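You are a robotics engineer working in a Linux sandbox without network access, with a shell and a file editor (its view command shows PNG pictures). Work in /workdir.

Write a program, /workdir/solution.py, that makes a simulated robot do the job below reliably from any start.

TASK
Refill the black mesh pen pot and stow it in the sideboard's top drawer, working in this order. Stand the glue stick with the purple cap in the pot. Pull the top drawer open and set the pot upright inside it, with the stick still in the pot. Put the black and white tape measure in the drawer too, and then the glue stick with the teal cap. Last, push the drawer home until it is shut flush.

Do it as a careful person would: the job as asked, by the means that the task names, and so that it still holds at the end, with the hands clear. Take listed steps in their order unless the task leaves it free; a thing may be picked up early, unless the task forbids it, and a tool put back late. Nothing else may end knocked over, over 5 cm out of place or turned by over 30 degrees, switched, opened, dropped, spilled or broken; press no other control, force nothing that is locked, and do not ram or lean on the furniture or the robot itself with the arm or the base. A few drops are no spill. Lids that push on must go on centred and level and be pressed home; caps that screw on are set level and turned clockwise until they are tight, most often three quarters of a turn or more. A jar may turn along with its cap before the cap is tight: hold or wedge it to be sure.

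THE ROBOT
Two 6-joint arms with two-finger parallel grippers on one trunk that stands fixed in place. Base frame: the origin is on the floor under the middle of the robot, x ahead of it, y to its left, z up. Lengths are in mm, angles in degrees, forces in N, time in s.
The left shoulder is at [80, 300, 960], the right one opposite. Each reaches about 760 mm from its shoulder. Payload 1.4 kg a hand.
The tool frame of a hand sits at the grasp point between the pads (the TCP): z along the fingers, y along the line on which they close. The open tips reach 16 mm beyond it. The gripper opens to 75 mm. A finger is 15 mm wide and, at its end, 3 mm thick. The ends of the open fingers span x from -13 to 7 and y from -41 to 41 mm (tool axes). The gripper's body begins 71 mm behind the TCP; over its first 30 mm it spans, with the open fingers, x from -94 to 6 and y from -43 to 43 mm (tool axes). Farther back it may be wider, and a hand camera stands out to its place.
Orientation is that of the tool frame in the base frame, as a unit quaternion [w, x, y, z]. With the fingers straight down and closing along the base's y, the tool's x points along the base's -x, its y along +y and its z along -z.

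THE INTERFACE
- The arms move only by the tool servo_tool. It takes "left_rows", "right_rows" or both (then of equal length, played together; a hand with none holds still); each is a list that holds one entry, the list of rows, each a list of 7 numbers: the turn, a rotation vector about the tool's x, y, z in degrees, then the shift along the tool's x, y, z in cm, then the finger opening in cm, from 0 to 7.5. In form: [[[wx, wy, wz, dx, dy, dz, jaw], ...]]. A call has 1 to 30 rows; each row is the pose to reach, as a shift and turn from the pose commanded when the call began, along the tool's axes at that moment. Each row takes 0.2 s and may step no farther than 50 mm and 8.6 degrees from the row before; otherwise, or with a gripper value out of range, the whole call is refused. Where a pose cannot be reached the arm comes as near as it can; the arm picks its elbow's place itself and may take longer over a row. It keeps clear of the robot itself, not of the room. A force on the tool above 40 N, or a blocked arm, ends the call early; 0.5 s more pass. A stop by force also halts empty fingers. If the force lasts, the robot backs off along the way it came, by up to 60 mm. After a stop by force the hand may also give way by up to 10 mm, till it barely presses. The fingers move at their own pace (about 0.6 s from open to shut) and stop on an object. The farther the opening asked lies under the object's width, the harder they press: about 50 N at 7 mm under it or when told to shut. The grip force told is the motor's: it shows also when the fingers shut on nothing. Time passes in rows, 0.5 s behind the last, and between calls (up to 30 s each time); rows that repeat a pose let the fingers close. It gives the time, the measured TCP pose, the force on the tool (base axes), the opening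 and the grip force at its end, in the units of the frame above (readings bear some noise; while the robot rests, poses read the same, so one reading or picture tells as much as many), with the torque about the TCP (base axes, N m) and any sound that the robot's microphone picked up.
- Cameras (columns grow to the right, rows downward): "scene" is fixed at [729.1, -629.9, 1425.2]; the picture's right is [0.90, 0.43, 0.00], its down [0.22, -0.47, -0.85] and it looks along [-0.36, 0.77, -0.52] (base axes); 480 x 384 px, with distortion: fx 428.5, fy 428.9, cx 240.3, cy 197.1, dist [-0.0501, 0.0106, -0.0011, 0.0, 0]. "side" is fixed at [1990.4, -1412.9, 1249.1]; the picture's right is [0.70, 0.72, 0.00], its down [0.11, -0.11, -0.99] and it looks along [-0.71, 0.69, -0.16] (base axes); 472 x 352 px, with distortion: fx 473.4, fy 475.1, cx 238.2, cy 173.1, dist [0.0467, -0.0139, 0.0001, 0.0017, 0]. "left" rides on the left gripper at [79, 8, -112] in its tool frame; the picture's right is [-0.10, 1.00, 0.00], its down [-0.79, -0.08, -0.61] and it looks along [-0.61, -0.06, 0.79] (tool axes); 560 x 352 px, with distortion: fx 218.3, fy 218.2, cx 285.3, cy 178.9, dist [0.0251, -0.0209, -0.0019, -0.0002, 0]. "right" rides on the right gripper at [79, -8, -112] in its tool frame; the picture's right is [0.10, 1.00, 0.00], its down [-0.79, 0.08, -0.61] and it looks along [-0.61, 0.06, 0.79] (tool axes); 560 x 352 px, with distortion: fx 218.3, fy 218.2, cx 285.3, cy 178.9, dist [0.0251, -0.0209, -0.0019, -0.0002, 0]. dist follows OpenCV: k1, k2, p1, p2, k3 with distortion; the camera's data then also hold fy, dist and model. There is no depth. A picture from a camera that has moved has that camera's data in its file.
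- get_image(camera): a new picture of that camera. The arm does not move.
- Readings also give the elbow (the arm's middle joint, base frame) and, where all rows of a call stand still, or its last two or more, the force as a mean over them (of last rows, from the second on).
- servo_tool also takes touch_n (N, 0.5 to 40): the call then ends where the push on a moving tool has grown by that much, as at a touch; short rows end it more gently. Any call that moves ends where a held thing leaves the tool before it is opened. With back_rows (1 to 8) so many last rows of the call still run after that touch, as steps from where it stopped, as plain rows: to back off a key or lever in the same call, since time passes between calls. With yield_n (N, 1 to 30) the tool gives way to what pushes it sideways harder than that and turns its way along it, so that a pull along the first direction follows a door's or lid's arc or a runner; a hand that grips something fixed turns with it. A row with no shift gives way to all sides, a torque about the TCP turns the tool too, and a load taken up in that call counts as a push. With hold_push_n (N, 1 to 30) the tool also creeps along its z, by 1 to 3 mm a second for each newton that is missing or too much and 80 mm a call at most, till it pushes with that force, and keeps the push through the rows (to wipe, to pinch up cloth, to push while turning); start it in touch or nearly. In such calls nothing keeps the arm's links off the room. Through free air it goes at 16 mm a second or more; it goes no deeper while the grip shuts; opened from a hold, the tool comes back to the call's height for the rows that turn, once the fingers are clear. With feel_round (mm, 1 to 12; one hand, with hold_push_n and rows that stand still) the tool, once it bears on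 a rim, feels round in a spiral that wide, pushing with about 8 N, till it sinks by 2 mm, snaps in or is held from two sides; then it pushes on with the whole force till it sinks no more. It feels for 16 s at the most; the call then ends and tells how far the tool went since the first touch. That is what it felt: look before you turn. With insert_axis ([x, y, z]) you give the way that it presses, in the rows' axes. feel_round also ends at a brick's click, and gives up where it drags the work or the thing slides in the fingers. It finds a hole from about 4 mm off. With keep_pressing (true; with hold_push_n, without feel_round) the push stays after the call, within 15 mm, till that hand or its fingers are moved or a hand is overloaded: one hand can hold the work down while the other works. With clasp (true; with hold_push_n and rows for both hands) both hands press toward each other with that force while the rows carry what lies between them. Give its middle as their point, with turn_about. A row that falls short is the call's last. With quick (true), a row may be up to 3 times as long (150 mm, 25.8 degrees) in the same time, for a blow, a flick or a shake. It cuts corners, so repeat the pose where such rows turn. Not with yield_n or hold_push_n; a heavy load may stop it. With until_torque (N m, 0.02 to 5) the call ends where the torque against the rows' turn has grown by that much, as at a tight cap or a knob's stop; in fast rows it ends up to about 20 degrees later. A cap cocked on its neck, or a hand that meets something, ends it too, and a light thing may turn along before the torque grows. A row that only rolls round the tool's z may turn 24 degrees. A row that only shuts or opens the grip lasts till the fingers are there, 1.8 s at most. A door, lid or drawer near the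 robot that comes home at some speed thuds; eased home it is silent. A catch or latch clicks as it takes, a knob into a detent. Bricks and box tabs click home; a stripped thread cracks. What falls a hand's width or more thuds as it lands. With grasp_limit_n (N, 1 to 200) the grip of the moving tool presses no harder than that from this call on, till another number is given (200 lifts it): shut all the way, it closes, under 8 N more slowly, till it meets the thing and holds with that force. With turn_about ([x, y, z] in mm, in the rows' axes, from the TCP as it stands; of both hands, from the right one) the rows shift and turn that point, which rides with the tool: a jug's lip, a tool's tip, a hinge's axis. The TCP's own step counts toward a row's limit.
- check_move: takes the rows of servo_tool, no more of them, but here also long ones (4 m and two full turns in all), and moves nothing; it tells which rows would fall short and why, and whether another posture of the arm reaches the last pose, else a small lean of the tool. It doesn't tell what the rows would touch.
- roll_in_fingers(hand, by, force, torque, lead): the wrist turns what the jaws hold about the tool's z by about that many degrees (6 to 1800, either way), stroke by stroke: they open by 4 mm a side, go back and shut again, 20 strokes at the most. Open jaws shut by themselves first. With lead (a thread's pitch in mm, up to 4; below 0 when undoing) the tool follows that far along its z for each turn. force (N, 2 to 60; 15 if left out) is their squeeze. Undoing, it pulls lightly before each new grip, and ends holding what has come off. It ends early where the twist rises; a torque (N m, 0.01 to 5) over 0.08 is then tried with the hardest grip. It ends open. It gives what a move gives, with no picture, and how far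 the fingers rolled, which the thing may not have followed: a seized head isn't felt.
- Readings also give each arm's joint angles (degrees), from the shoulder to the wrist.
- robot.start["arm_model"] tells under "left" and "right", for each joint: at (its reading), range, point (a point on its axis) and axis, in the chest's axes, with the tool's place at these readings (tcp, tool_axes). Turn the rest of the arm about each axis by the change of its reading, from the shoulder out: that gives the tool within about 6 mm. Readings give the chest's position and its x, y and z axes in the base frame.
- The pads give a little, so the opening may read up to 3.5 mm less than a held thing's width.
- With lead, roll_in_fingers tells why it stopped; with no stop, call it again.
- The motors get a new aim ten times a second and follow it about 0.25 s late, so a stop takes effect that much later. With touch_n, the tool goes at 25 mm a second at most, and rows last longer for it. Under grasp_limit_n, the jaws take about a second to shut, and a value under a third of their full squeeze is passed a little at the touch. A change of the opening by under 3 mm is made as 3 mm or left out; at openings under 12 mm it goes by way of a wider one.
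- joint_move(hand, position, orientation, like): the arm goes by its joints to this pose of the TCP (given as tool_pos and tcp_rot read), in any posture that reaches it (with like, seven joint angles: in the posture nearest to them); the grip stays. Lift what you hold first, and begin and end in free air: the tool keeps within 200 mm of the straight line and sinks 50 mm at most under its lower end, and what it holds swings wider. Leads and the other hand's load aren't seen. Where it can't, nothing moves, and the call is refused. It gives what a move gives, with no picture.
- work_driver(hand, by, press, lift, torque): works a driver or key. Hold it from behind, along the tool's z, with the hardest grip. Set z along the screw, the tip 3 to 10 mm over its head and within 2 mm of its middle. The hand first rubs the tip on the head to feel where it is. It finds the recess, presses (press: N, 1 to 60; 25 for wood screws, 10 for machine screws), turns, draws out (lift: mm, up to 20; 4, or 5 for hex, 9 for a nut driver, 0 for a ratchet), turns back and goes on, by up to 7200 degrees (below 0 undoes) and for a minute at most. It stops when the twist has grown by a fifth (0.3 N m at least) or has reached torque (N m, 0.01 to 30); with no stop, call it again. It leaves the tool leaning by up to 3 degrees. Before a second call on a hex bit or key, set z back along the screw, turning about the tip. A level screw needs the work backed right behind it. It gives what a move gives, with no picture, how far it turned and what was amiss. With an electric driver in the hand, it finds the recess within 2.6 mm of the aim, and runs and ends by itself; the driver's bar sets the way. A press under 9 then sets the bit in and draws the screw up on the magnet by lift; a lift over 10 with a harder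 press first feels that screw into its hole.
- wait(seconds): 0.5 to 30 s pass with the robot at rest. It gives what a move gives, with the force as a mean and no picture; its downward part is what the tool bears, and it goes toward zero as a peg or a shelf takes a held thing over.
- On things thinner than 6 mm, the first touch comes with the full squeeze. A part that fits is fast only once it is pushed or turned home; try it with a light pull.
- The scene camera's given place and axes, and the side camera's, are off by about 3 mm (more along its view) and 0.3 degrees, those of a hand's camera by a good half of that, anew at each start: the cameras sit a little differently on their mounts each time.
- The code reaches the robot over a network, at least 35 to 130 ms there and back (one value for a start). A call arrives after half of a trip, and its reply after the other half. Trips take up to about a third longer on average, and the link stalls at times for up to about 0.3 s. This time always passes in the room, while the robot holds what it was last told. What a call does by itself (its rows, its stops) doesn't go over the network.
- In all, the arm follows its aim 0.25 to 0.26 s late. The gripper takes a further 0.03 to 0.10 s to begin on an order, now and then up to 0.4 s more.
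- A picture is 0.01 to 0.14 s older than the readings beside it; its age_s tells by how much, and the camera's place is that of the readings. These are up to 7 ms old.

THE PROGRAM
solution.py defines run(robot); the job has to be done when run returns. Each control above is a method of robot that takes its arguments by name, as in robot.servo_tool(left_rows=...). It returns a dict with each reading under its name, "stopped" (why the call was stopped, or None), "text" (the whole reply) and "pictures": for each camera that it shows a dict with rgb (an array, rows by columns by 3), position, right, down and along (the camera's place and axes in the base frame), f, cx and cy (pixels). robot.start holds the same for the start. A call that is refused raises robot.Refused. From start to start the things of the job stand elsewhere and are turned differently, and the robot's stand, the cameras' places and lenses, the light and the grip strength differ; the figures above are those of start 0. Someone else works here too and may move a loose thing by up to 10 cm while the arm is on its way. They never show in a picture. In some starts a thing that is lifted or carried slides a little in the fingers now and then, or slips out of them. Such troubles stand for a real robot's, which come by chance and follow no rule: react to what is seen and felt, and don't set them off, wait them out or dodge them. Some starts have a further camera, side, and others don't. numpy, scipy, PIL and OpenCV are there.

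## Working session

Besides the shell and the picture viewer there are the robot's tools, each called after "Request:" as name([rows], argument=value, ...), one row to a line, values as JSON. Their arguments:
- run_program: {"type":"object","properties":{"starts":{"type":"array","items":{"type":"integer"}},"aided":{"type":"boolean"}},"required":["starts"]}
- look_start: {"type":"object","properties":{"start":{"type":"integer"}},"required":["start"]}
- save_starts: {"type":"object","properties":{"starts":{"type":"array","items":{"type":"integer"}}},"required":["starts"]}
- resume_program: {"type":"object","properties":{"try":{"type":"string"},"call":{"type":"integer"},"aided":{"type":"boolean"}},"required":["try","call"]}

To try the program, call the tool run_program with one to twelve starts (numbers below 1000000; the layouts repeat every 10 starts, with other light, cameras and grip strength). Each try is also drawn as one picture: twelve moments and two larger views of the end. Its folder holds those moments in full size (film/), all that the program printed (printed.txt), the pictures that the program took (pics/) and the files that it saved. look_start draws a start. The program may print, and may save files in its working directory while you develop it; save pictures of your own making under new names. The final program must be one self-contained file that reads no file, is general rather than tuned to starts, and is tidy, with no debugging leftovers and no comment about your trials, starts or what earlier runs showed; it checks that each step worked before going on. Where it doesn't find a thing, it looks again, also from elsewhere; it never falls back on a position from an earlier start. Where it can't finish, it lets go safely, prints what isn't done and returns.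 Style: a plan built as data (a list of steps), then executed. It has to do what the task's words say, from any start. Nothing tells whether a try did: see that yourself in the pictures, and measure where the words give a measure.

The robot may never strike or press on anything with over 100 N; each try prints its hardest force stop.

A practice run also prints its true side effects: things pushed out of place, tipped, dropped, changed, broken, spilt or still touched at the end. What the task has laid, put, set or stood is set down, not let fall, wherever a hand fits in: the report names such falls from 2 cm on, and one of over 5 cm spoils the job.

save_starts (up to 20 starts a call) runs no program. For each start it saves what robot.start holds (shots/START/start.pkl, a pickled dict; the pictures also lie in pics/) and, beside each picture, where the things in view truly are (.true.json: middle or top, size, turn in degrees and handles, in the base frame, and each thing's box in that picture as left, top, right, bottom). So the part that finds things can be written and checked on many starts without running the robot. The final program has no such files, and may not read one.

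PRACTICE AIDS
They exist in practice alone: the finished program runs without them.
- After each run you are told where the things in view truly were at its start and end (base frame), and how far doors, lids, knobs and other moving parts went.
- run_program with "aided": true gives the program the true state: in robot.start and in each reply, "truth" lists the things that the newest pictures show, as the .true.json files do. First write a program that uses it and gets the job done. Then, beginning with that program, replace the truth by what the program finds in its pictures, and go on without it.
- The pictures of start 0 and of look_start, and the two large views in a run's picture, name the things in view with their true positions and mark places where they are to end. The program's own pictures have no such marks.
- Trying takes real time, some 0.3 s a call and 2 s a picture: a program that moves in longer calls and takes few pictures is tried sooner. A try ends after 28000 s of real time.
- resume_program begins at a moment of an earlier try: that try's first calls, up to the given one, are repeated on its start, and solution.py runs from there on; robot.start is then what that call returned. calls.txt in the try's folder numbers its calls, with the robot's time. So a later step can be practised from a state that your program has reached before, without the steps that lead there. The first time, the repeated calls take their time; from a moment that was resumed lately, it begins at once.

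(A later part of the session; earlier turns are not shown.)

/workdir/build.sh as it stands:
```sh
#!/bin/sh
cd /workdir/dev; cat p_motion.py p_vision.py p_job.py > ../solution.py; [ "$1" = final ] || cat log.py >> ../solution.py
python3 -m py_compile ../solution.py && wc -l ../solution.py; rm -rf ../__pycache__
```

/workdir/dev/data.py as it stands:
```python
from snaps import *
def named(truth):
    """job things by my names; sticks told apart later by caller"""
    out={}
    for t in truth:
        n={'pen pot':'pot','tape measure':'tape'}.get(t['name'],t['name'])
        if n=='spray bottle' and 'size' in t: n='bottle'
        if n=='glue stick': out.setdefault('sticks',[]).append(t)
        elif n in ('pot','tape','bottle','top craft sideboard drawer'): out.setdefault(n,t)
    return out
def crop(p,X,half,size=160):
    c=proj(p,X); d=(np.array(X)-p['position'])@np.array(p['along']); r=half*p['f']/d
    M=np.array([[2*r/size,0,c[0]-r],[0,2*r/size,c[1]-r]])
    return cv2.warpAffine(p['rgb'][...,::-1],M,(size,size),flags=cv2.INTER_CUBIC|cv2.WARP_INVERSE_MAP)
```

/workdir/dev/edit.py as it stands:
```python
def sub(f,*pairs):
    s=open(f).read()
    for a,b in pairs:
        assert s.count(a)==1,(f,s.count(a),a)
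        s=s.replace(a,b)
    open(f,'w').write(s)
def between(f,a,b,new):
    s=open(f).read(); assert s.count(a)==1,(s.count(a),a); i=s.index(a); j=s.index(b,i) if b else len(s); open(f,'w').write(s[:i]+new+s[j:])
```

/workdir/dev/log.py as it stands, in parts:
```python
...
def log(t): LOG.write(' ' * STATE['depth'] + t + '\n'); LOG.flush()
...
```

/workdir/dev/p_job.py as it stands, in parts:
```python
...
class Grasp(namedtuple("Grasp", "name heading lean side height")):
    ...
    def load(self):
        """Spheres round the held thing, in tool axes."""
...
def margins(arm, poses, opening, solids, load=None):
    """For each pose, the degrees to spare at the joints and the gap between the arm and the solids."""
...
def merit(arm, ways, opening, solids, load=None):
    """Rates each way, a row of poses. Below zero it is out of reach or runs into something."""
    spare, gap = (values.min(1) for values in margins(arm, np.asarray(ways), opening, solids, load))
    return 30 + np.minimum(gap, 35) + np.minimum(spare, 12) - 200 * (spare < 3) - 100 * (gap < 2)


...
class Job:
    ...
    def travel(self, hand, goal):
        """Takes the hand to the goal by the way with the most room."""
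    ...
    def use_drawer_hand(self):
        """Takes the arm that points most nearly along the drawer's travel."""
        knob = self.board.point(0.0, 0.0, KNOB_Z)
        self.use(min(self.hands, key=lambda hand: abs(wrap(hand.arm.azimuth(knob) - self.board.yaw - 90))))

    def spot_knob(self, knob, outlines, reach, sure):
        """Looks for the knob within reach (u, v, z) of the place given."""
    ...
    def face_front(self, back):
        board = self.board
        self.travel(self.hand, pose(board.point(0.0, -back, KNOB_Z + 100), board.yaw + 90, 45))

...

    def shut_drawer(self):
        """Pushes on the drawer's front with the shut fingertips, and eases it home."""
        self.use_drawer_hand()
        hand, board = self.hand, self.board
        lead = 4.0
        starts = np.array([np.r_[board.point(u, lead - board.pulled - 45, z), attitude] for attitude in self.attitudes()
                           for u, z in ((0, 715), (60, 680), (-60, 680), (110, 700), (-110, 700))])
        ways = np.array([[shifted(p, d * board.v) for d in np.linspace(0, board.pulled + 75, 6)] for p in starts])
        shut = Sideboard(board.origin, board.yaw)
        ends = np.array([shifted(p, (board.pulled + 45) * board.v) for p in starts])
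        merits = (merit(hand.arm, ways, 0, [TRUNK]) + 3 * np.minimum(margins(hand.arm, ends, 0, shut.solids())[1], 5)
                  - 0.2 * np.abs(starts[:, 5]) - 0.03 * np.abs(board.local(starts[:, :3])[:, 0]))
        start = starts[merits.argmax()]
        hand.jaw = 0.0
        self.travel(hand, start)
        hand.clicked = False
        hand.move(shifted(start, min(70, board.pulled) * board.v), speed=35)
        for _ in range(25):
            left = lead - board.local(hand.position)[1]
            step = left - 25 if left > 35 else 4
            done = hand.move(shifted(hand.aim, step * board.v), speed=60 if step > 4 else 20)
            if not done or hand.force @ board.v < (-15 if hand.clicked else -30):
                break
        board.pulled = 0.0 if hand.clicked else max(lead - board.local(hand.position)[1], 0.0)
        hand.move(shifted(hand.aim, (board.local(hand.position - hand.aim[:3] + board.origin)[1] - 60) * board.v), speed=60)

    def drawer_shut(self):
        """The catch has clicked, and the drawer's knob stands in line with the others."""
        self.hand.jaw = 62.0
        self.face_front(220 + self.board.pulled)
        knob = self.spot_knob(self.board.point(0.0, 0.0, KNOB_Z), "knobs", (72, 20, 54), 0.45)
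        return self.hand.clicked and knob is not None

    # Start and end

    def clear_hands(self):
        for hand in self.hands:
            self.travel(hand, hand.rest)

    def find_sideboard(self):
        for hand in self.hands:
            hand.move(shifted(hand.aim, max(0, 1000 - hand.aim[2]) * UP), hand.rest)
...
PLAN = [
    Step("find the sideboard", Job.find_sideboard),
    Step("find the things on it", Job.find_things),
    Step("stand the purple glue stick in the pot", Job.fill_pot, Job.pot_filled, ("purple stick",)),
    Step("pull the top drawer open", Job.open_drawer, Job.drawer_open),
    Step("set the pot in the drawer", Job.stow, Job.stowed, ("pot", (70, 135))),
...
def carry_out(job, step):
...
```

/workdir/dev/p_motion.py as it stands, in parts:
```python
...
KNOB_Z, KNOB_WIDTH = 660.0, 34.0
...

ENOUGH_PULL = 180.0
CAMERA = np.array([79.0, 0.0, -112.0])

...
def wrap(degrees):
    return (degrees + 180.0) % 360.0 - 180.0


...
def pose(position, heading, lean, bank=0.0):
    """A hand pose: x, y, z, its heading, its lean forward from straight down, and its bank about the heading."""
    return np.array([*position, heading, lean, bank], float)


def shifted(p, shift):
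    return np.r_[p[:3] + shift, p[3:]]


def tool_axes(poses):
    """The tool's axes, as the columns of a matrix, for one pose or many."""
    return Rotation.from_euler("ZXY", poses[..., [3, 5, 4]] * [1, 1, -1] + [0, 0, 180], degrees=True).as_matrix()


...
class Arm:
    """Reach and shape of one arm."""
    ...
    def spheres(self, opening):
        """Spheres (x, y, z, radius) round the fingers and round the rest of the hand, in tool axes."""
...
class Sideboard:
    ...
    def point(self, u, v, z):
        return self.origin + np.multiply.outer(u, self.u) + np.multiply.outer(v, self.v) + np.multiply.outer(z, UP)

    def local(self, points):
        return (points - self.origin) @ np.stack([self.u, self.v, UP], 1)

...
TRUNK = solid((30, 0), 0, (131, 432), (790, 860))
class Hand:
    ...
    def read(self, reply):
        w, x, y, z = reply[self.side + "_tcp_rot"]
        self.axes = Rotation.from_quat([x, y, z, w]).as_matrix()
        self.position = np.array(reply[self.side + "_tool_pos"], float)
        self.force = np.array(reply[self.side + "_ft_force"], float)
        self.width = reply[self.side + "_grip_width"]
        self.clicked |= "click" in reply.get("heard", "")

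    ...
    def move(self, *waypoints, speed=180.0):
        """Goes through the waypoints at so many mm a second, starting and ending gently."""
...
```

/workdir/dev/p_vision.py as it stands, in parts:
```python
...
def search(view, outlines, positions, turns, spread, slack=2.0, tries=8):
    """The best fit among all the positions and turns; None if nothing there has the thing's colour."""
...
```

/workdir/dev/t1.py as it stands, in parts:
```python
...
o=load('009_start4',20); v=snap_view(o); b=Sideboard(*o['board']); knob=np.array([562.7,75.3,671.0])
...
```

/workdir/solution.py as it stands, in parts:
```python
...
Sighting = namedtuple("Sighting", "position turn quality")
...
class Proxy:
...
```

Request:
run_program(starts=[1,2,3,4,5], aided=true)

```text
start 1: the program ran to its end; ended at 351 s after 203 calls; force stops 3, the hardest at 40 N; side effects: none; picture: runs/010_start1/film.png
truly, at the start (base frame, mm): glue stick middle [596.0, 360.0, 848.0], turned 125.0 degrees; pen pot middle [489.0, 289.0, 849.0], turned -114.0 degrees; top craft sideboard drawer middle [639.0, 215.0, 630.0], slid to 0.0 (shut 0.0, open 308.0); tape measure middle [313.0, 517.0, 833.0], turned 53.0 degrees; glue stick middle [408.0, 554.0, 848.0], turned -158.0 degrees; sponge middle [410.0, 368.0, 816.0]; spray bottle trigger middle [568.0, 577.0, 1025.0], turned to -0.0 degrees (shut 0.0, open 20.0); spray bottle middle [594.0, 552.0, 935.0], turned -45.0 degrees
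truly, at the end (base frame, mm): glue stick middle [678.0, 162.0, 628.0], turned 56.0 degrees; pen pot middle [669.0, 161.0, 624.0], turned 174.0 degrees; top craft sideboard drawer middle [639.0, 215.0, 630.0], slid to 0.4 (shut 0.0, open 308.0); tape measure middle [647.0, 246.0, 609.0], turned -61.0 degrees; glue stick middle [591.0, 214.0, 624.0], turned 129.0 degrees; sponge middle [410.0, 368.0, 816.0]; spray bottle trigger middle [568.0, 577.0, 1025.0], turned to -0.0 degrees (shut 0.0, open 20.0); spray bottle middle [594.0, 552.0, 935.0], turned -45.0 degrees
truly, parts that move: top craft sideboard drawer slides from 0 (shut) to 308 (open) mm: 0 at the start, 0 to 253.6 on the way, 0.4 at the end; spray bottle trigger turns from 0 (shut) to 20 (open) degrees: -0 at the start, -0 to -0 on the way, -0 at the end; hot glue stick slides from 0 (shut) to 29 (open) mm: 0 at the start, 0 to 0 on the way, 0 at the end; glue gun switch slides from 0 (shut) to 10 (open) mm: 0 at the start, 0 to 0 on the way, 0 at the end; glue gun trigger slides from 0 (shut) to 10 (open) mm: -0 at the start, -0 to -0 on the way, -0 at the end; middle craft sideboard drawer slides from 0 (shut) to 308 (open) mm: 0 at the start, 0 to 0 on the way, 0 at the end; left craft sideboard door turns from 0 (shut) to 108 (open) degrees: 0 at the start, 0 to 0 on the way, 0 at the end
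push the drawer shut: the check failed
push the drawer shut: the check failed

start 2: the program ran to its end; ended at 342 s after 208 calls; force stops 4, the hardest at 40 N; side effects: none; picture: runs/010_start2/film.png
truly, at the start (base frame, mm): glue stick middle [554.0, 366.0, 848.0], turned 100.0 degrees; pen pot middle [485.0, 286.0, 849.0], turned -142.0 degrees; top craft sideboard drawer middle [604.0, 250.0, 630.0], slid to 0.0 (shut 0.0, open 308.0); tape measure middle [362.0, 511.0, 833.0], turned 62.0 degrees; glue stick middle [342.0, 582.0, 848.0], turned -118.0 degrees; sponge middle [375.0, 403.0, 816.0]; spray bottle trigger middle [533.0, 613.0, 1025.0], turned to -0.0 degrees (shut 0.0, open 20.0); spray bottle middle [559.0, 587.0, 935.0], turned -45.0 degrees; tip of the white bud sprig middle [383.0, -719.0, 726.0], turned to -0.0 degrees (shut 0.0, open 30.0)
truly, at the end (base frame, mm): glue stick middle [647.0, 176.0, 628.0], turned -7.0 degrees; pen pot middle [641.0, 168.0, 624.0], turned 133.0 degrees; top craft sideboard drawer middle [597.0, 243.0, 630.0], slid to 9.7 (shut 0.0, open 308.0); tape measure middle [592.0, 278.0, 609.0], turned -11.0 degrees; glue stick middle [564.0, 220.0, 624.0], turned 164.0 degrees; sponge middle [375.0, 403.0, 816.0]; spray bottle trigger middle [533.0, 613.0, 1025.0], turned to -0.0 degrees (shut 0.0, open 20.0); silicone glue mat middle [658.0, 177.0, 801.0], turned -135.0 degrees; spray bottle middle [559.0, 587.0, 935.0], turned -45.0 degrees; glue gun trigger middle [652.0, 184.0, 818.0], slid to -0.0 (shut 0.0, open 10.0); cordless glue gun middle [662.0, 172.0, 818.0], turned -45.0 degrees; hot glue stick middle [635.0, 256.0, 818.0], slid to 0.0 (shut 0.0, open 29.0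); glue gun switch middle [659.0, 230.0, 838.0], slid to 0.0 (shut 0.0, open 10.0)
truly, parts that move: top craft sideboard drawer slides from 0 (shut) to 308 (open) mm: 0 at the start, 0 to 252.5 on the way, 9.7 at the end; spray bottle trigger turns from 0 (shut) to 20 (open) degrees: -0 at the start, -0 to -0 on the way, -0 at the end; tip of the white bud sprig turns from 0 (shut) to 30 (open) degrees: -0 at the start, -0 to -0 on the way, -0 at the end; hot glue stick slides from 0 (shut) to 29 (open) mm: 0 at the start, 0 to 0 on the way, 0 at the end; glue gun switch slides from 0 (shut) to 10 (open) mm: 0 at the start, 0 to 0 on the way, 0 at the end; glue gun trigger slides from 0 (shut) to 10 (open) mm: -0 at the start, -0 to -0 on the way, -0 at the end; middle craft sideboard drawer slides from 0 (shut) to 308 (open) mm: 0 at the start, 0 to 0 on the way, 0 at the end; craft scale tare button slides from 0 (shut) to 2 (open) mm: -0 at the start, -0 to -0 on the way, -0 at the end
push the drawer shut: the check failed
push the drawer shut: the check failed
push the drawer shut: the check failed
push the drawer shut: the check failed
Not done: push the drawer shut; take the hands clear

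start 3: the program ran to its end; ended at 288 s after 180 calls; force stops 0; side effects: none; picture: runs/010_start3/film.png
truly, at the start (base frame, mm): glue stick middle [506.0, 390.0, 848.0], turned -155.0 degrees; pen pot middle [526.0, 212.0, 849.0], turned 141.0 degrees; top craft sideboard drawer middle [675.0, 180.0, 630.0], slid to 0.0 (shut 0.0, open 308.0); tape measure middle [271.0, 517.0, 833.0], turned -173.0 degrees; glue stick middle [492.0, 498.0, 848.0], turned -178.0 degrees; sponge middle [445.0, 332.0, 816.0]; spray bottle trigger middle [603.0, 542.0, 1025.0], turned to -0.0 degrees (shut 0.0, open 20.0); spray bottle middle [629.0, 516.0, 935.0], turned -45.0 degrees
truly, at the end (base frame, mm): glue stick middle [697.0, 125.0, 628.0], turned 157.0 degrees; pen pot middle [701.0, 119.0, 624.0], turned 123.0 degrees; top craft sideboard drawer middle [674.0, 179.0, 630.0], slid to 1.1 (shut 0.0, open 308.0); tape measure middle [672.0, 210.0, 609.0], turned 119.0 degrees; glue stick middle [628.0, 173.0, 624.0], turned 87.0 degrees; sponge middle [445.0, 332.0, 816.0]; spray bottle trigger middle [603.0, 542.0, 1025.0], turned to -0.0 degrees (shut 0.0, open 20.0); spray bottle middle [629.0, 516.0, 935.0], turned -45.0 degrees
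truly, parts that move: top craft sideboard drawer slides from 0 (shut) to 308 (open) mm: 0 at the start, 0 to 256 on the way, 1.1 at the end; spray bottle trigger turns from 0 (shut) to 20 (open) degrees: -0 at the start, -0 to -0 on the way, -0 at the end; hot glue stick slides from 0 (shut) to 29 (open) mm: 0 at the start, 0 to 0 on the way, 0 at the end; glue gun switch slides from 0 (shut) to 10 (open) mm: 0 at the start, 0 to 0 on the way, 0 at the end; glue gun trigger slides from 0 (shut) to 10 (open) mm: -0 at the start, -0 to -0 on the way, -0 at the end; middle craft sideboard drawer slides from 0 (shut) to 308 (open) mm: 0 at the start, 0 to 0 on the way, 0 at the end; left craft sideboard door turns from 0 (shut) to 108 (open) degrees: 0 at the start, 0 to 0 on the way, 0 at the end

start 4: the program ran to its end; ended at 286 s after 175 calls; force stops 0; side effects: none; picture: runs/010_start4/film.png
truly, at the start (base frame, mm): glue stick middle [636.0, 395.0, 848.0], turned -59.0 degrees; pen pot middle [531.0, 166.0, 849.0], turned -38.0 degrees; top craft sideboard drawer middle [675.0, 180.0, 630.0], slid to 0.0 (shut 0.0, open 308.0); tape measure middle [373.0, 480.0, 833.0], turned 158.0 degrees; glue stick middle [521.0, 411.0, 848.0], turned 175.0 degrees; sponge middle [445.0, 332.0, 816.0]; spray bottle trigger middle [603.0, 542.0, 1025.0], turned to -0.0 degrees (shut 0.0, open 20.0); spray bottle middle [629.0, 516.0, 935.0], turned -45.0 degrees
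truly, at the end (base frame, mm): glue stick middle [707.0, 182.0, 628.0], turned -132.0 degrees; pen pot middle [706.0, 178.0, 624.0], turned -66.0 degrees; top craft sideboard drawer middle [675.0, 180.0, 630.0], slid to -0.0 (shut 0.0, open 308.0); tape measure middle [632.0, 228.0, 609.0], turned 144.0 degrees; glue stick middle [611.0, 189.0, 624.0], turned 137.0 degrees; sponge middle [445.0, 332.0, 816.0]; spray bottle trigger middle [603.0, 542.0, 1025.0], turned to -0.0 degrees (shut 0.0, open 20.0); spray bottle middle [629.0, 516.0, 935.0], turned -45.0 degrees
truly, parts that move: top craft sideboard drawer slides from 0 (shut) to 308 (open) mm: 0 at the start, 0 to 246.5 on the way, -0 at the end; spray bottle trigger turns from 0 (shut) to 20 (open) degrees: -0 at the start, -0 to -0 on the way, -0 at the end; hot glue stick slides from 0 (shut) to 29 (open) mm: 0 at the start, 0 to 0 on the way, 0 at the end; glue gun switch slides from 0 (shut) to 10 (open) mm: 0 at the start, 0 to 0 on the way, 0 at the end; glue gun trigger slides from 0 (shut) to 10 (open) mm: -0 at the start, -0 to -0 on the way, -0 at the end; middle craft sideboard drawer slides from 0 (shut) to 308 (open) mm: 0 at the start, 0 to 0 on the way, 0 at the end

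start 5: the program ran to its end; ended at 318 s after 193 calls; force stops 4, the hardest at 43 N; side effects: none; picture: runs/010_start5/film.png
truly, at the start (base frame, mm): glue stick middle [482.0, 421.0, 848.0], turned -102.0 degrees; pen pot middle [527.0, 244.0, 849.0], turned -132.0 degrees; top craft sideboard drawer middle [639.0, 215.0, 630.0], slid to 0.0 (shut 0.0, open 308.0); tape measure middle [396.0, 527.0, 833.0], turned 91.0 degrees; glue stick middle [525.0, 371.0, 848.0], turned 1.0 degrees; sponge middle [410.0, 368.0, 816.0]; spray bottle trigger middle [568.0, 577.0, 1025.0], turned to -0.0 degrees (shut 0.0, open 20.0); spray bottle middle [594.0, 552.0, 935.0], turned -45.0 degrees
truly, at the end (base frame, mm): glue stick middle [615.0, 159.0, 628.0], turned -80.0 degrees; pen pot middle [623.0, 165.0, 624.0], turned -170.0 degrees; top craft sideboard drawer middle [628.0, 204.0, 630.0], slid to 15.7 (shut 0.0, open 308.0); tape measure middle [600.0, 251.0, 609.0], turned -58.0 degrees; glue stick middle [553.0, 222.0, 624.0], turned -31.0 degrees; sponge middle [410.0, 368.0, 816.0]; spray bottle trigger middle [568.0, 577.0, 1025.0], turned to -0.0 degrees (shut 0.0, open 20.0); silicone glue mat middle [693.0, 141.0, 801.0], turned -135.0 degrees; glue gun trigger middle [687.0, 149.0, 818.0], slid to -0.0 (shut 0.0, open 10.0); spray bottle middle [594.0, 552.0, 935.0], turned -45.0 degrees; cordless glue gun middle [697.0, 136.0, 818.0], turned -45.0 degrees; hot glue stick middle [671.0, 220.0, 818.0], slid to 0.0 (shut 0.0, open 29.0); glue gun switch middle [694.0, 195.0, 838.0], slid to 0.0 (shut 0.0, open 10.0)
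truly, parts that move: top craft sideboard drawer slides from 0 (shut) to 308 (open) mm: 0 at the start, 0 to 245.7 on the way, 15.7 at the end; spray bottle trigger turns from 0 (shut) to 20 (open) degrees: -0 at the start, -0 to -0 on the way, -0 at the end; hot glue stick slides from 0 (shut) to 29 (open) mm: 0 at the start, 0 to 0 on the way, 0 at the end; glue gun switch slides from 0 (shut) to 10 (open) mm: 0 at the start, 0 to 0 on the way, 0 at the end; glue gun trigger slides from 0 (shut) to 10 (open) mm: -0 at the start, -0 to -0 on the way, -0 at the end; middle craft sideboard drawer slides from 0 (shut) to 308 (open) mm: 0 at the start, 0 to 0 on the way, 0 at the end; craft scale tare button slides from 0 (shut) to 2 (open) mm: -0 at the start, -0 to -0 on the way, -0 at the end
push the drawer shut: the right arm was stopped on its way
push the drawer shut: the right arm was stopped on its way
push the drawer shut: the check failed
push the drawer shut: the check failed
Not done: push the drawer shut; take the hands clear
```

```bash
cd /workdir/runs; f(){ grep -v '^ *T \|snap\|===.*->' 010_start$1/log.txt | sed -n "/$2/,\$p" | head -$3 | cut -c1-$4; echo ------; }; f 2 '=== shut_drawer (' 22 200; f 5 '=== shut_drawer (' 14 200; f 3 '=== shut_drawer (' 16 130;  f 1 '=== shut_drawer (' 12 200; cat 010_start2/calls.txt | tail -3; ls 010_start2/film
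```

```text
=== shut_drawer ()
> travel (left,[270.0 390.0 1040.0 20.0 20.0 0.0])
 l #156 t246 aim [270.0 390.0 1040.0 20.0 20.0 0.0] err [0.0 -0.3 -4.0] F [0.3 -1.8 -4.2] w75.1  
> travel (right,[369.7 -136.5 700.0 55.2 57.0 0.0])
 r #157 t251 aim [369.7 -136.5 700.0 55.2 57.0 0.0] err [0.1 -1.0 1.3] F [-1.0 1.0 2.9] w0.0  
r #158 t254 aim [419.1 -86.8 700.0 55.2 57.0 0.0] err [-17.8 -15.4 -10.2] F [-5.9 -8.5 8.1] w0.0  
r #159 t260 aim [577.2 72.4 700.0 55.2 57.0 0.0] err [-14.1 -15.2 -11.7] F [-12.6 -10.8 5.9] w0.0  
r #160 t261 aim [580.0 75.2 700.0 55.2 57.0 0.0] err [-16.9 -18.6 -12.9] F [1.1 0.2 -1.0] w0.0  stopped in row 5 (right hand): the force on the tool passed its limit at 40 N (the readings are from aft
r #161 t263 aim [520.8 14.0 687.1 55.8 52.4 2.8] err [-3.4 0.3 -9.0] F [3.2 2.5 -2.3] w0.0  
=== drawer_shut ()
> travel (right,[326.4 -24.0 760.0 45.2 45.0 0.0])
 r #162 t267 aim [326.4 -24.0 760.0 45.2 45.0 0.0] err [1.2 1.3 -3.4] F [1.9 0.0 -2.4] w62.1  
< spot_knob ([497.4 148.2 660.0],knobs,(72,20,54),0.5) [494.1 159.7 659.8] raw S([494.1 159.7 659.8] yaw-42 tilt1 q0.67)
=== shut_drawer ()
> travel (right,[452.5 103.0 715.0 45.2 57.0 0.0])
 r #164 t269 aim [452.5 103.0 715.0 45.2 57.0 0.0] err [0.4 4.0 5.6] F [-2.3 -3.1 1.8] w0.0  
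r #165 t271 aim [468.5 119.1 715.0 45.2 57.0 0.0] err [1.4 4.5 7.0] F [-3.8 -3.2 3.8] w0.0  
r #166 t273 aim [479.7 130.3 715.0 45.2 57.0 0.0] err [1.4 4.8 6.2] F [-5.2 -6.7 4.5] w0.0  
r #167 t274 aim [482.5 133.2 715.0 45.2 57.0 0.0] err [0.7 4.4 5.7] F [-3.9 -2.3 1.8] w0.0  
r #168 t276 aim [485.3 136.0 715.0 45.2 57.0 0.0] err [-1.0 1.8 4.6] F [-6.7 -5.6 6.3] w0.0  
r #169 t278 aim [488.1 138.9 715.0 45.2 57.0 0.0] err [-3.3 -0.5 1.8] F [-6.6 -6.1 4.9] w0.0  
r #170 t279 aim [490.9 141.7 715.0 45.2 57.0 0.0] err [-5.6 -2.8 -2.0] F [-7.6 -7.4 5.5] w0.0  
------
=== shut_drawer ()
> travel (left,[270.0 390.0 1040.0 20.0 20.0 0.0])
 l #161 t249 aim [270.0 390.0 1040.0 20.0 20.0 0.0] err [-0.7 -0.9 -6.7] F [0.2 0.2 -2.2] w74.6  
> travel (right,[387.8 -181.1 700.0 44.9 57.0 0.0])
 r #162 t253 aim [387.8 -181.1 700.0 44.9 57.0 0.0] err [0.9 0.3 1.0] F [-0.3 -0.2 3.7] w0.0  
r #163 t257 aim [437.3 -131.7 700.0 44.9 57.0 0.0] err [-4.1 -3.7 -1.5] F [-3.9 -3.0 1.5] w0.0  
r #164 t259 aim [577.8 8.6 700.0 44.9 57.0 0.0] err [-123.7 -122.8 -16.6] F [0.7 -0.9 0.3] w0.0  stopped in row 8 (right hand): the force on the tool passed its limit at 40 N (the readings are from af
r #165 t261 aim [411.6 -156.6 683.4 43.2 51.4 1.6] err [-1.7 0.9 -5.3] F [1.4 0.7 -3.9] w0.0  
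=== drawer_shut ()
> travel (right,[218.2 -194.9 760.0 44.9 45.0 0.0])
 r #166 t263 aim [218.2 -194.9 760.0 44.9 45.0 0.0] err [46.7 10.3 -22.7] F [0.0 -2.1 -5.8] w62.4   RESYNC
 !! TROUBLE the right arm was stopped on its way
=== shut_drawer ()
> travel (right,[387.3 -111.0 680.0 49.9 57.0 0.0])
------
=== shut_drawer ()
> travel (left,[270.0 390.0 1040.0 20.0 20.0 0.0])
 l #168 t258 aim [270.0 390.0 1040.0 20.0 20.0 0.0] err [-0.6 0.9 -7.0] F [0.5 -2.2 -2.6] w74.6  
> travel (right,[398.8 -183.0 680.0 45.2 57.0 0.0])
 r #169 t262 aim [398.8 -183.0 680.0 45.2 57.0 0.0] err [0.7 0.2 0.8] F [-0.6 -0.5 3.8] w0.0  
r #170 t266 aim [448.1 -133.4 680.0 45.2 57.0 0.0] err [-10.0 -12.1 -1.0] F [-8.9 -9.7 8.7] w0.0  
r #171 t270 aim [605.1 24.6 680.0 45.2 57.0 0.0] err [-6.2 -8.8 0.8] F [-11.5 -10.1 6.7] w0.0  
r #172 t272 aim [607.9 27.4 680.0 45.2 57.0 0.0] err [-5.0 -7.5 0.6] F [-12.8 -10.1 6.4] w0.0  
r #173 t274 aim [610.7 30.2 680.0 45.2 57.0 0.0] err [-4.8 -7.6 0.7] F [-12.4 -10.2 6.1] w0.0  
r #174 t275 aim [613.5 33.1 680.0 45.2 57.0 0.0] err [-4.0 -7.1 0.3] F [-16.8 -11.6 9.2] w0.0  
r #175 t277 aim [616.3 35.9 680.0 45.2 57.0 0.0] err [-3.9 -7.0 0.5] F [-11.6 -9.6 6.4] w0.0  
r #176 t278 aim [619.2 38.7 680.0 45.2 57.0 0.0] err [-3.5 -7.9 -1.1] F [-13.2 -8.9 6.9] w0.0 click 
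r #177 t281 aim [571.2 -9.5 680.0 45.2 57.0 0.0] err [-5.2 -0.2 -10.4] F [3.9 2.1 -4.2] w0.0  
=== drawer_shut ()
> travel (right,[411.2 -85.4 760.0 45.2 45.0 0.0])
 r #178 t284 aim [411.2 -85.4 760.0 45.2 45.0 0.0] err [4.4 1.0 5.5] F [-1.3 -0.7 2.8] w62.3  
------
=== shut_drawer ()
> travel (left,[270.0 390.0 1040.0 20.0 20.0 0.0])
 l #156 t259 aim [270.0 390.0 1040.0 20.0 20.0 0.0] err [-0.9 0.3 -4.8] F [1.8 -0.8 -0.5] w75.0  
> travel (right,[399.2 -175.5 700.0 44.9 57.0 0.0])
 r #157 t264 aim [399.2 -175.5 700.0 44.9 57.0 0.0] err [-0.6 -0.1 1.5] F [-0.9 0.0 2.4] w0.0  
r #158 t267 aim [448.8 -126.2 700.0 44.9 57.0 0.0] err [-10.4 -11.9 -5.4] F [-6.2 -6.2 8.1] w0.0  
r #159 t272 aim [603.8 28.2 700.0 44.9 57.0 0.0] err [-21.1 -20.8 -23.4] F [-14.8 -10.3 8.3] w0.0  
r #160 t274 aim [613.7 37.9 700.0 44.9 57.0 0.0] err [-21.2 -20.6 -23.3] F [-13.5 -10.3 7.3] w0.0  
r #161 t276 aim [616.5 40.8 700.0 44.9 57.0 0.0] err [-21.4 -20.5 -23.1] F [-14.8 -10.4 7.7] w0.0  
r #162 t277 aim [619.3 43.6 700.0 44.9 57.0 0.0] err [-20.9 -20.6 -22.9] F [-16.1 -9.9 7.8] w0.0  
r #163 t279 aim [622.2 46.4 700.0 44.9 57.0 0.0] err [-21.0 -20.3 -23.0] F [-16.0 -11.3 8.4] w0.0  
r #164 t280 aim [625.0 49.2 700.0 44.9 57.0 0.0] err [-23.5 -22.6 -23.0] F [-1.5 -1.0 2.1] w0.0  stopped in row 5 (right hand): the force on the tool passed its limit at 40 N (the readings are from af
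------
206 338.7 s servo_tool
207 341.8 s servo_tool
208 341.8 s get_image
00_0s.png
01_7s.png
02_26s.png
03_49s.png
04_73s.png
05_98s.png
06_116s.png
07_146s.png
08_185s.png
09_236s.png
10_282s.png
11_342s.png
```

```bash
cd /workdir/runs; cat > ../dev/push.py <<'E'
import re,sys,numpy as np
for run in sys.argv[1:]:
    t=open(f'/workdir/runs/{run}/log.txt').read(); t=t[t.index('=== shut_drawer (' if '=== shut_drawer (' in t else '=== '):]
    print(run); o=[]
    for l in t.split('\n'):
        if 'drawer top' in l or 'T top' in l: o.append('T'+l.split('slid')[-1])
        m=re.match(r'\s*r #(\d+) t(\d+) aim \[(.*?)\] err \[(.*?)\] F \[(.*?)\] w(\S+)(.*)',l)
        if m and float(m[6])<1:
            a,e,F=(np.array(m[k].split(),float) for k in (3,4,5)); V=np.array([.7071,.7071,0])
            o.append('%s:%.0f(%.0f,z%.0f,F%.0f)%s%s'%(m[1],(a[:3]+e)@V,-e@V,e[2],-F@V,' CLICK' if 'click' in m[7] else '',' STOP'+re.search(r'row (\d+)',m[7])[1]+'\n' if 'stopped' in m[7] else ''))
    print(' '.join(o))
E
python3 ../dev/push.py 010_start1 010_start2 010_start5 010_start4; grep -a 'stopped in' 010_start2/log.txt | head -1; grep -a -m1 -n "shut_drawer (" -A4 010_start2/log.txt | grep '#' | cut -c1-30
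```

```text
010_start1
157:158(0,z2,F1) 158:212(16,z-5,F9) 159:417(30,z-23,F18) 160:431(30,z-23,F17) 161:435(30,z-23,F18) 162:439(29,z-23,F18) 163:444(29,z-23,F19) 164:444(33,z-23,F2) STOP5
 165:383(1,z-11,F-5) 168:404(-4,z4,F4) 169:416(-5,z5,F4) 170:432(-5,z4,F5) 171:436(-5,z5,F5) 172:440(-5,z5,F5) 173:443(-5,z5,F4) 174:444(-2,z4,F7) 175:445(2,z2,F11) 176:446(5,z-1,F11) 177:448(7,z-4,F12) 178:449(10,z-6,F14) 179:451(12,z-8,F14) 180:453(13,z-11,F15) 181:455(16,z-12,F28) 182:453(22,z-12,F2) STOP3
 183:391(2,z-10,F-4) 186:412(-4,z6,F4) 187:415(-4,z5,F6) 188:432(-4,z5,F5) 189:436(-4,z6,F4) 190:440(-4,z6,F4) 191:444(-4,z6,F4) 192:448(-4,z6,F4) 193:452(-4,z7,F5) 194:454(-2,z6,F8) 195:454(2,z3,F11) 196:455(5,z1,F12) 197:457(7,z-1,F13) 198:459(9,z-3,F14) CLICK 199:457(15,z-3,F2) STOP5
 200:395(2,z-11,F-4)
010_start2
157:164(1,z1,F0) 158:211(23,z-10,F10) 159:439(21,z-12,F17) 160:438(25,z-13,F-1) STOP5
 161:376(2,z-9,F-4) 164:396(-3,z6,F4) 165:420(-4,z7,F5) 166:436(-4,z6,F8) 167:439(-4,z6,F4) 168:440(-1,z5,F9) 169:441(3,z2,F9) 170:441(6,z-2,F11) 171:442(9,z-7,F10) 172:443(12,z-10,F11) 173:444(16,z-14,F12) 174:444(19,z-14,F29) 175:443(24,z-13,F-1) STOP4
 176:381(2,z-11,F-3) 179:400(-2,z4,F4) 180:418(-2,z4,F4) 181:436(-3,z5,F3) 182:439(-2,z4,F4) 183:442(-1,z4,F5) 184:443(2,z3,F8) 185:444(6,z-2,F10) 186:444(9,z-5,F9) 187:445(12,z-9,F10) 188:446(15,z-12,F12) 189:446(19,z-12,F27) 190:444(25,z-12,F6) STOP3
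 191:383(1,z-11,F-4) 194:402(-3,z5,F4) 195:419(-4,z5,F7) 196:435(-4,z6,F4) 197:439(-3,z5,F4) 198:444(-4,z5,F5) 199:444(0,z2,F5) 200:445(3,z0,F8) 201:446(6,z-3,F10) 202:446(10,z-6,F10) 203:447(13,z-9,F11) 204:448(16,z-11,F23) 205:446(22,z-11,F4) STOP5
 206:385(1,z-10,F-4)
010_start5
162:147(-1,z1,F0) 163:211(6,z-2,F5) 164:240(174,z-17,F0) STOP8
 165:180(1,z-5,F-1) 167:201(-5,z8,F-1) 168:252(14,z-2,F6) 169:255(168,z-10,F-1) STOP4
 170:198(-3,z-2,F-2) 172:211(-1,z4,F-0) 173:267(13,z-3,F10) 174:274(149,z-11,F1) STOP5
 175:213(1,z-4,F-0) 178:249(-20,z-1,F1) 179:296(3,z-17,F13) 180:394(18,z-31,F19) 181:409(18,z-31,F16) 182:414(17,z-31,F13) 183:417(19,z-31,F17) 184:421(18,z-31,F15) 185:425(18,z-31,F18) 186:430(17,z-31,F18) 187:433(19,z-31,F18) 188:437(18,z-31,F22) 189:442(18,z-31,F18) 190:440(23,z-33,F-4) STOP5
 191:379(1,z-8,F-3)
010_start4
162:153(-0,z1,F0) 163:214(9,z-1,F7) 164:434(15,z-8,F16) 165:437(16,z-8,F16) 166:442(15,z-8,F17) 167:447(14,z-8,F16) 168:451(14,z-8,F17) 169:456(13,z-8,F16) 170:459(14,z-8,F17) 171:461(16,z-10,F27) CLICK 172:398(3,z-10,F-5)
r #160 t261 aim [580.0 75.2 700.0 55.2 57.0 0.0] err [-16.9 -18.6 -12.9] F [1.1 0.2 -1.0] w0.0  stopped in row 5 (right hand): the force on the tool passed its limit at 40 N (the readings are from after the RESYNC
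390- l #156 t246 aim [270.0 39
392- r #157 t251 aim [369.7 -1
```

```bash
cd /workdir/dev; cat > t3.py <<'E'
from lib import *
exec(open('p_job.py').read().split('class Job')[0])
def attitude(heading,lean,roll):
    R=Rotation.from_matrix(tool_axes(pose([0,0,0],heading,lean)))*Rotation.from_euler('z',roll,degrees=True)
    h,b,p=R.as_euler('ZXY',degrees=True); return np.array([h,wrap(180-p),b])
arm=Arm('right')
for O in ((565,70),(529,105),(494,140)):
    b=Sideboard(np.r_[O,0.],-45,260); shut=Sideboard(b.origin,-45)
    for z in (680,715,745):
      out=[]
      for u in (-110,0,110):
        best=None
        for lean in range(50,91,5):
          for turn in (-10,0,10):
            for roll in (-90,-60,60,90):
                a=attitude(45+turn,lean,roll)
                way=np.array([np.r_[b.point(u,v,z),a] for v in np.linspace(-301,45,8)])
                sp,gap=margins(arm,way,0,[TRUNK])
                if sp.min()>5 and gap.min()>15: best=(lean,turn,roll,round(sp.min()),round(gap.min()))
        out.append(best)
      print(O,z,out)
for lean in (57,45):
  for roll in (0,45,60,90):
    R=tool_axes(np.r_[0,0,0,attitude(0,lean,roll)]); f,body=arm.spheres(0); S=np.vstack([f[3:5],f[8:],body]); print(lean,roll,attitude(0,lean,roll),'body behind tips %.0f'%(((f[:1,:3]@R.T)[:,0]+f[:1,3]).max()-((S[:,:3]@R.T)[:,0]+S[:,3]).max()))
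E
python3 t3.py
```

```text
(565, 70) 680 [None, (60, 10, 90, 10, 40), (65, 10, -60, 12, 51)]
(565, 70) 715 [None, (65, 10, 60, 6, 32), (70, 10, -60, 6, 43)]
(565, 70) 745 [None, (65, 10, 90, 9, 32), (80, 10, 60, 7, 93)]
(529, 105) 680 [None, (50, 10, 90, 14, 20), (70, 10, 60, 8, 70)]
(529, 105) 715 [None, (50, 10, 60, 20, 27), (70, 10, 90, 15, 72)]
(529, 105) 745 [None, None, (75, 10, 90, 6, 64)]
(494, 140) 680 [None, None, (60, 10, 90, 13, 48)]
(494, 140) 715 [None, None, (65, 10, 90, 8, 40)]
(494, 140) 745 [None, None, (65, 10, 90, 13, 40)]
57 0 [-0. 57.  0.] body behind tips 3
57 45 [-28.6  47.4  36.4] body behind tips 3
57 60 [-43.3  37.6  46.6] body behind tips 4
57 90 [-90.   0.  57.] body behind tips 8
45 0 [-0. 45.  0.] body behind tips -1
45 45 [-35.3  35.3  30. ] body behind tips -1
45 60 [-50.8  26.6  37.8] body behind tips 0
45 90 [-90.   0.  45.] body behind tips 4<sys>:0: UserWarning: Gimbal lock detected. Setting third angle to zero since it is not possible to uniquely determine all angles.
```

```bash
cd /workdir/dev && python3 - <<'E'
from edit import *
between('p_job.py','    def shut_drawer(self):','    # Start and end','''    def plan_push(self):
        """Where to begin. The hand lies on its side, so that its knuckles stay clear of the overhanging top."""
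        board, arm = self.board, self.hand.arm
        starts = np.array([pose(board.point(u, PUSHED_V - board.pulled - 45, 700.0),
                                board.yaw + 90 - arm.sign * turn - 90 * side, 0, side * tilt)
                           for u, turn, side, tilt in itertools.product(
                               (-110, -55, 55, 110), (0, 10, 20), (-1, 1), range(50, 76, 5))])
        ways = starts[:, None] + np.r_[board.v, 0, 0, 0] * np.linspace(0, board.pulled + 85, 7)[:, None]
        return starts[np.argmax(merit(arm, ways, 0, [TRUNK]) + 0.8 * np.abs(starts[:, 5]))]

    def shut_drawer(self):
        """Pushes on the drawer's front with the shut fingertips, and eases it home."""
        self.use_drawer_hand()
        hand, board = self.hand, self.board
        hand.jaw = 0.0
        self.travel(hand, self.plan_push())
        hand.clicked = False
        for _ in range(30):
            left = PUSHED_V - board.local(hand.position)[1]
            step, speed = (min(left - 25, 100), 35) if left > 35 else (2.5 if hand.clicked else 4, 20)
            done = hand.move(shifted(hand.aim, step * board.v), speed=speed)
            if not done or left < 35 and hand.force @ board.v < (-22 if hand.clicked else -30):
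                break
        board.pulled = 0.0 if hand.clicked else max(PUSHED_V - board.local(hand.position)[1], 0.0)
        lag = (hand.aim[:3] - hand.position) @ board.v
        hand.move(shifted(hand.aim, -(lag + 45) * board.v), speed=60)

    def drawer_shut(self):
        """The catch has clicked, and the drawer's knob stands in line with the others."""
        if not self.hand.clicked:
            return False
        self.hand.jaw = 62.0
        self.face_front(220)
        return self.spot_knob(self.board.point(0.0, 0.0, KNOB_Z), "knobs", (72, 20, 54), 0.45) is not None

''')
sub('p_motion.py',('ENOUGH_PULL = 180.0\n','ENOUGH_PULL, PUSHED_V = 180.0, 6.0\n'))
E
cd .. && ./build.sh; cat > dev/resume_tail.py <<'E'

# ==== resume: state from a snap ====
def run(robot):
    import glob
    try:
        job = Job(Proxy(robot))
        o = pickle.load(open(SNAP, 'rb')) if isinstance(SNAP, str) else SNAP
        job.board = Sideboard(np.array(o['board'][0]), *o['board'][1:])
        job.things = {k: Sighting(np.array(p), Rotation.from_quat(q), 1.0) for k, (p, q) in o['things'].items()}
        for h in job.hands: h.droop = Rotation.from_quat(o['arms'][h.side]['droop'])
        for index, step in enumerate(PLAN[FIRST:]):
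            if not carry_out(job, step): print('Not done', step.words); return
    except Exception: log(traceback.format_exc()); print(traceback.format_exc()[-600:])
E
cat > dev/mkresume.py <<'E'
# mkresume.py RUN SNAP FIRST_STEP : appends a tail that restores the job's state
import sys,glob,pickle,subprocess,numpy as np
o=pickle.load(open(glob.glob(f'/workdir/runs/{sys.argv[1]}/snap_{int(sys.argv[2]):03d}*')[0],'rb'))
S=dict(board=(o['board'][0].tolist(),float(o['board'][1]),float(o['board'][2])),things={k:(p.tolist(),q.tolist()) for k,(p,q) in o['things'].items()},arms={s:dict(droop=a['droop'].tolist()) for s,a in o['arms'].items()})
subprocess.run('/workdir/build.sh'); open('/workdir/solution.py','a').write(f'\nSNAP={S!r}\nFIRST={sys.argv[3]}\n'+open('/workdir/dev/resume_tail.py').read())
E
grep -a -B8 -m1 '=== shut_drawer (' runs/010_start5/log.txt | cut -c1-100 | grep -v ' T '
```

```text
1213 ../solution.py
 l #159 t245 aim [396.3 60.6 900.0 -35.4 5.0 0.0] err [-0.6 -1.6 0.2] F [-4.6 2.2 -0.8] w74.6  
snap 28 left
< spot (teal stick,.,50) True S([390.6 43.4 562.2] yaw138 tilt0 q0.47) raw S([386.4 37.6 562.6] yaw1
=== stowed -> True board ([511.1 97.3 0.0],-45.1,243.0)
=== shut_drawer ()
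```

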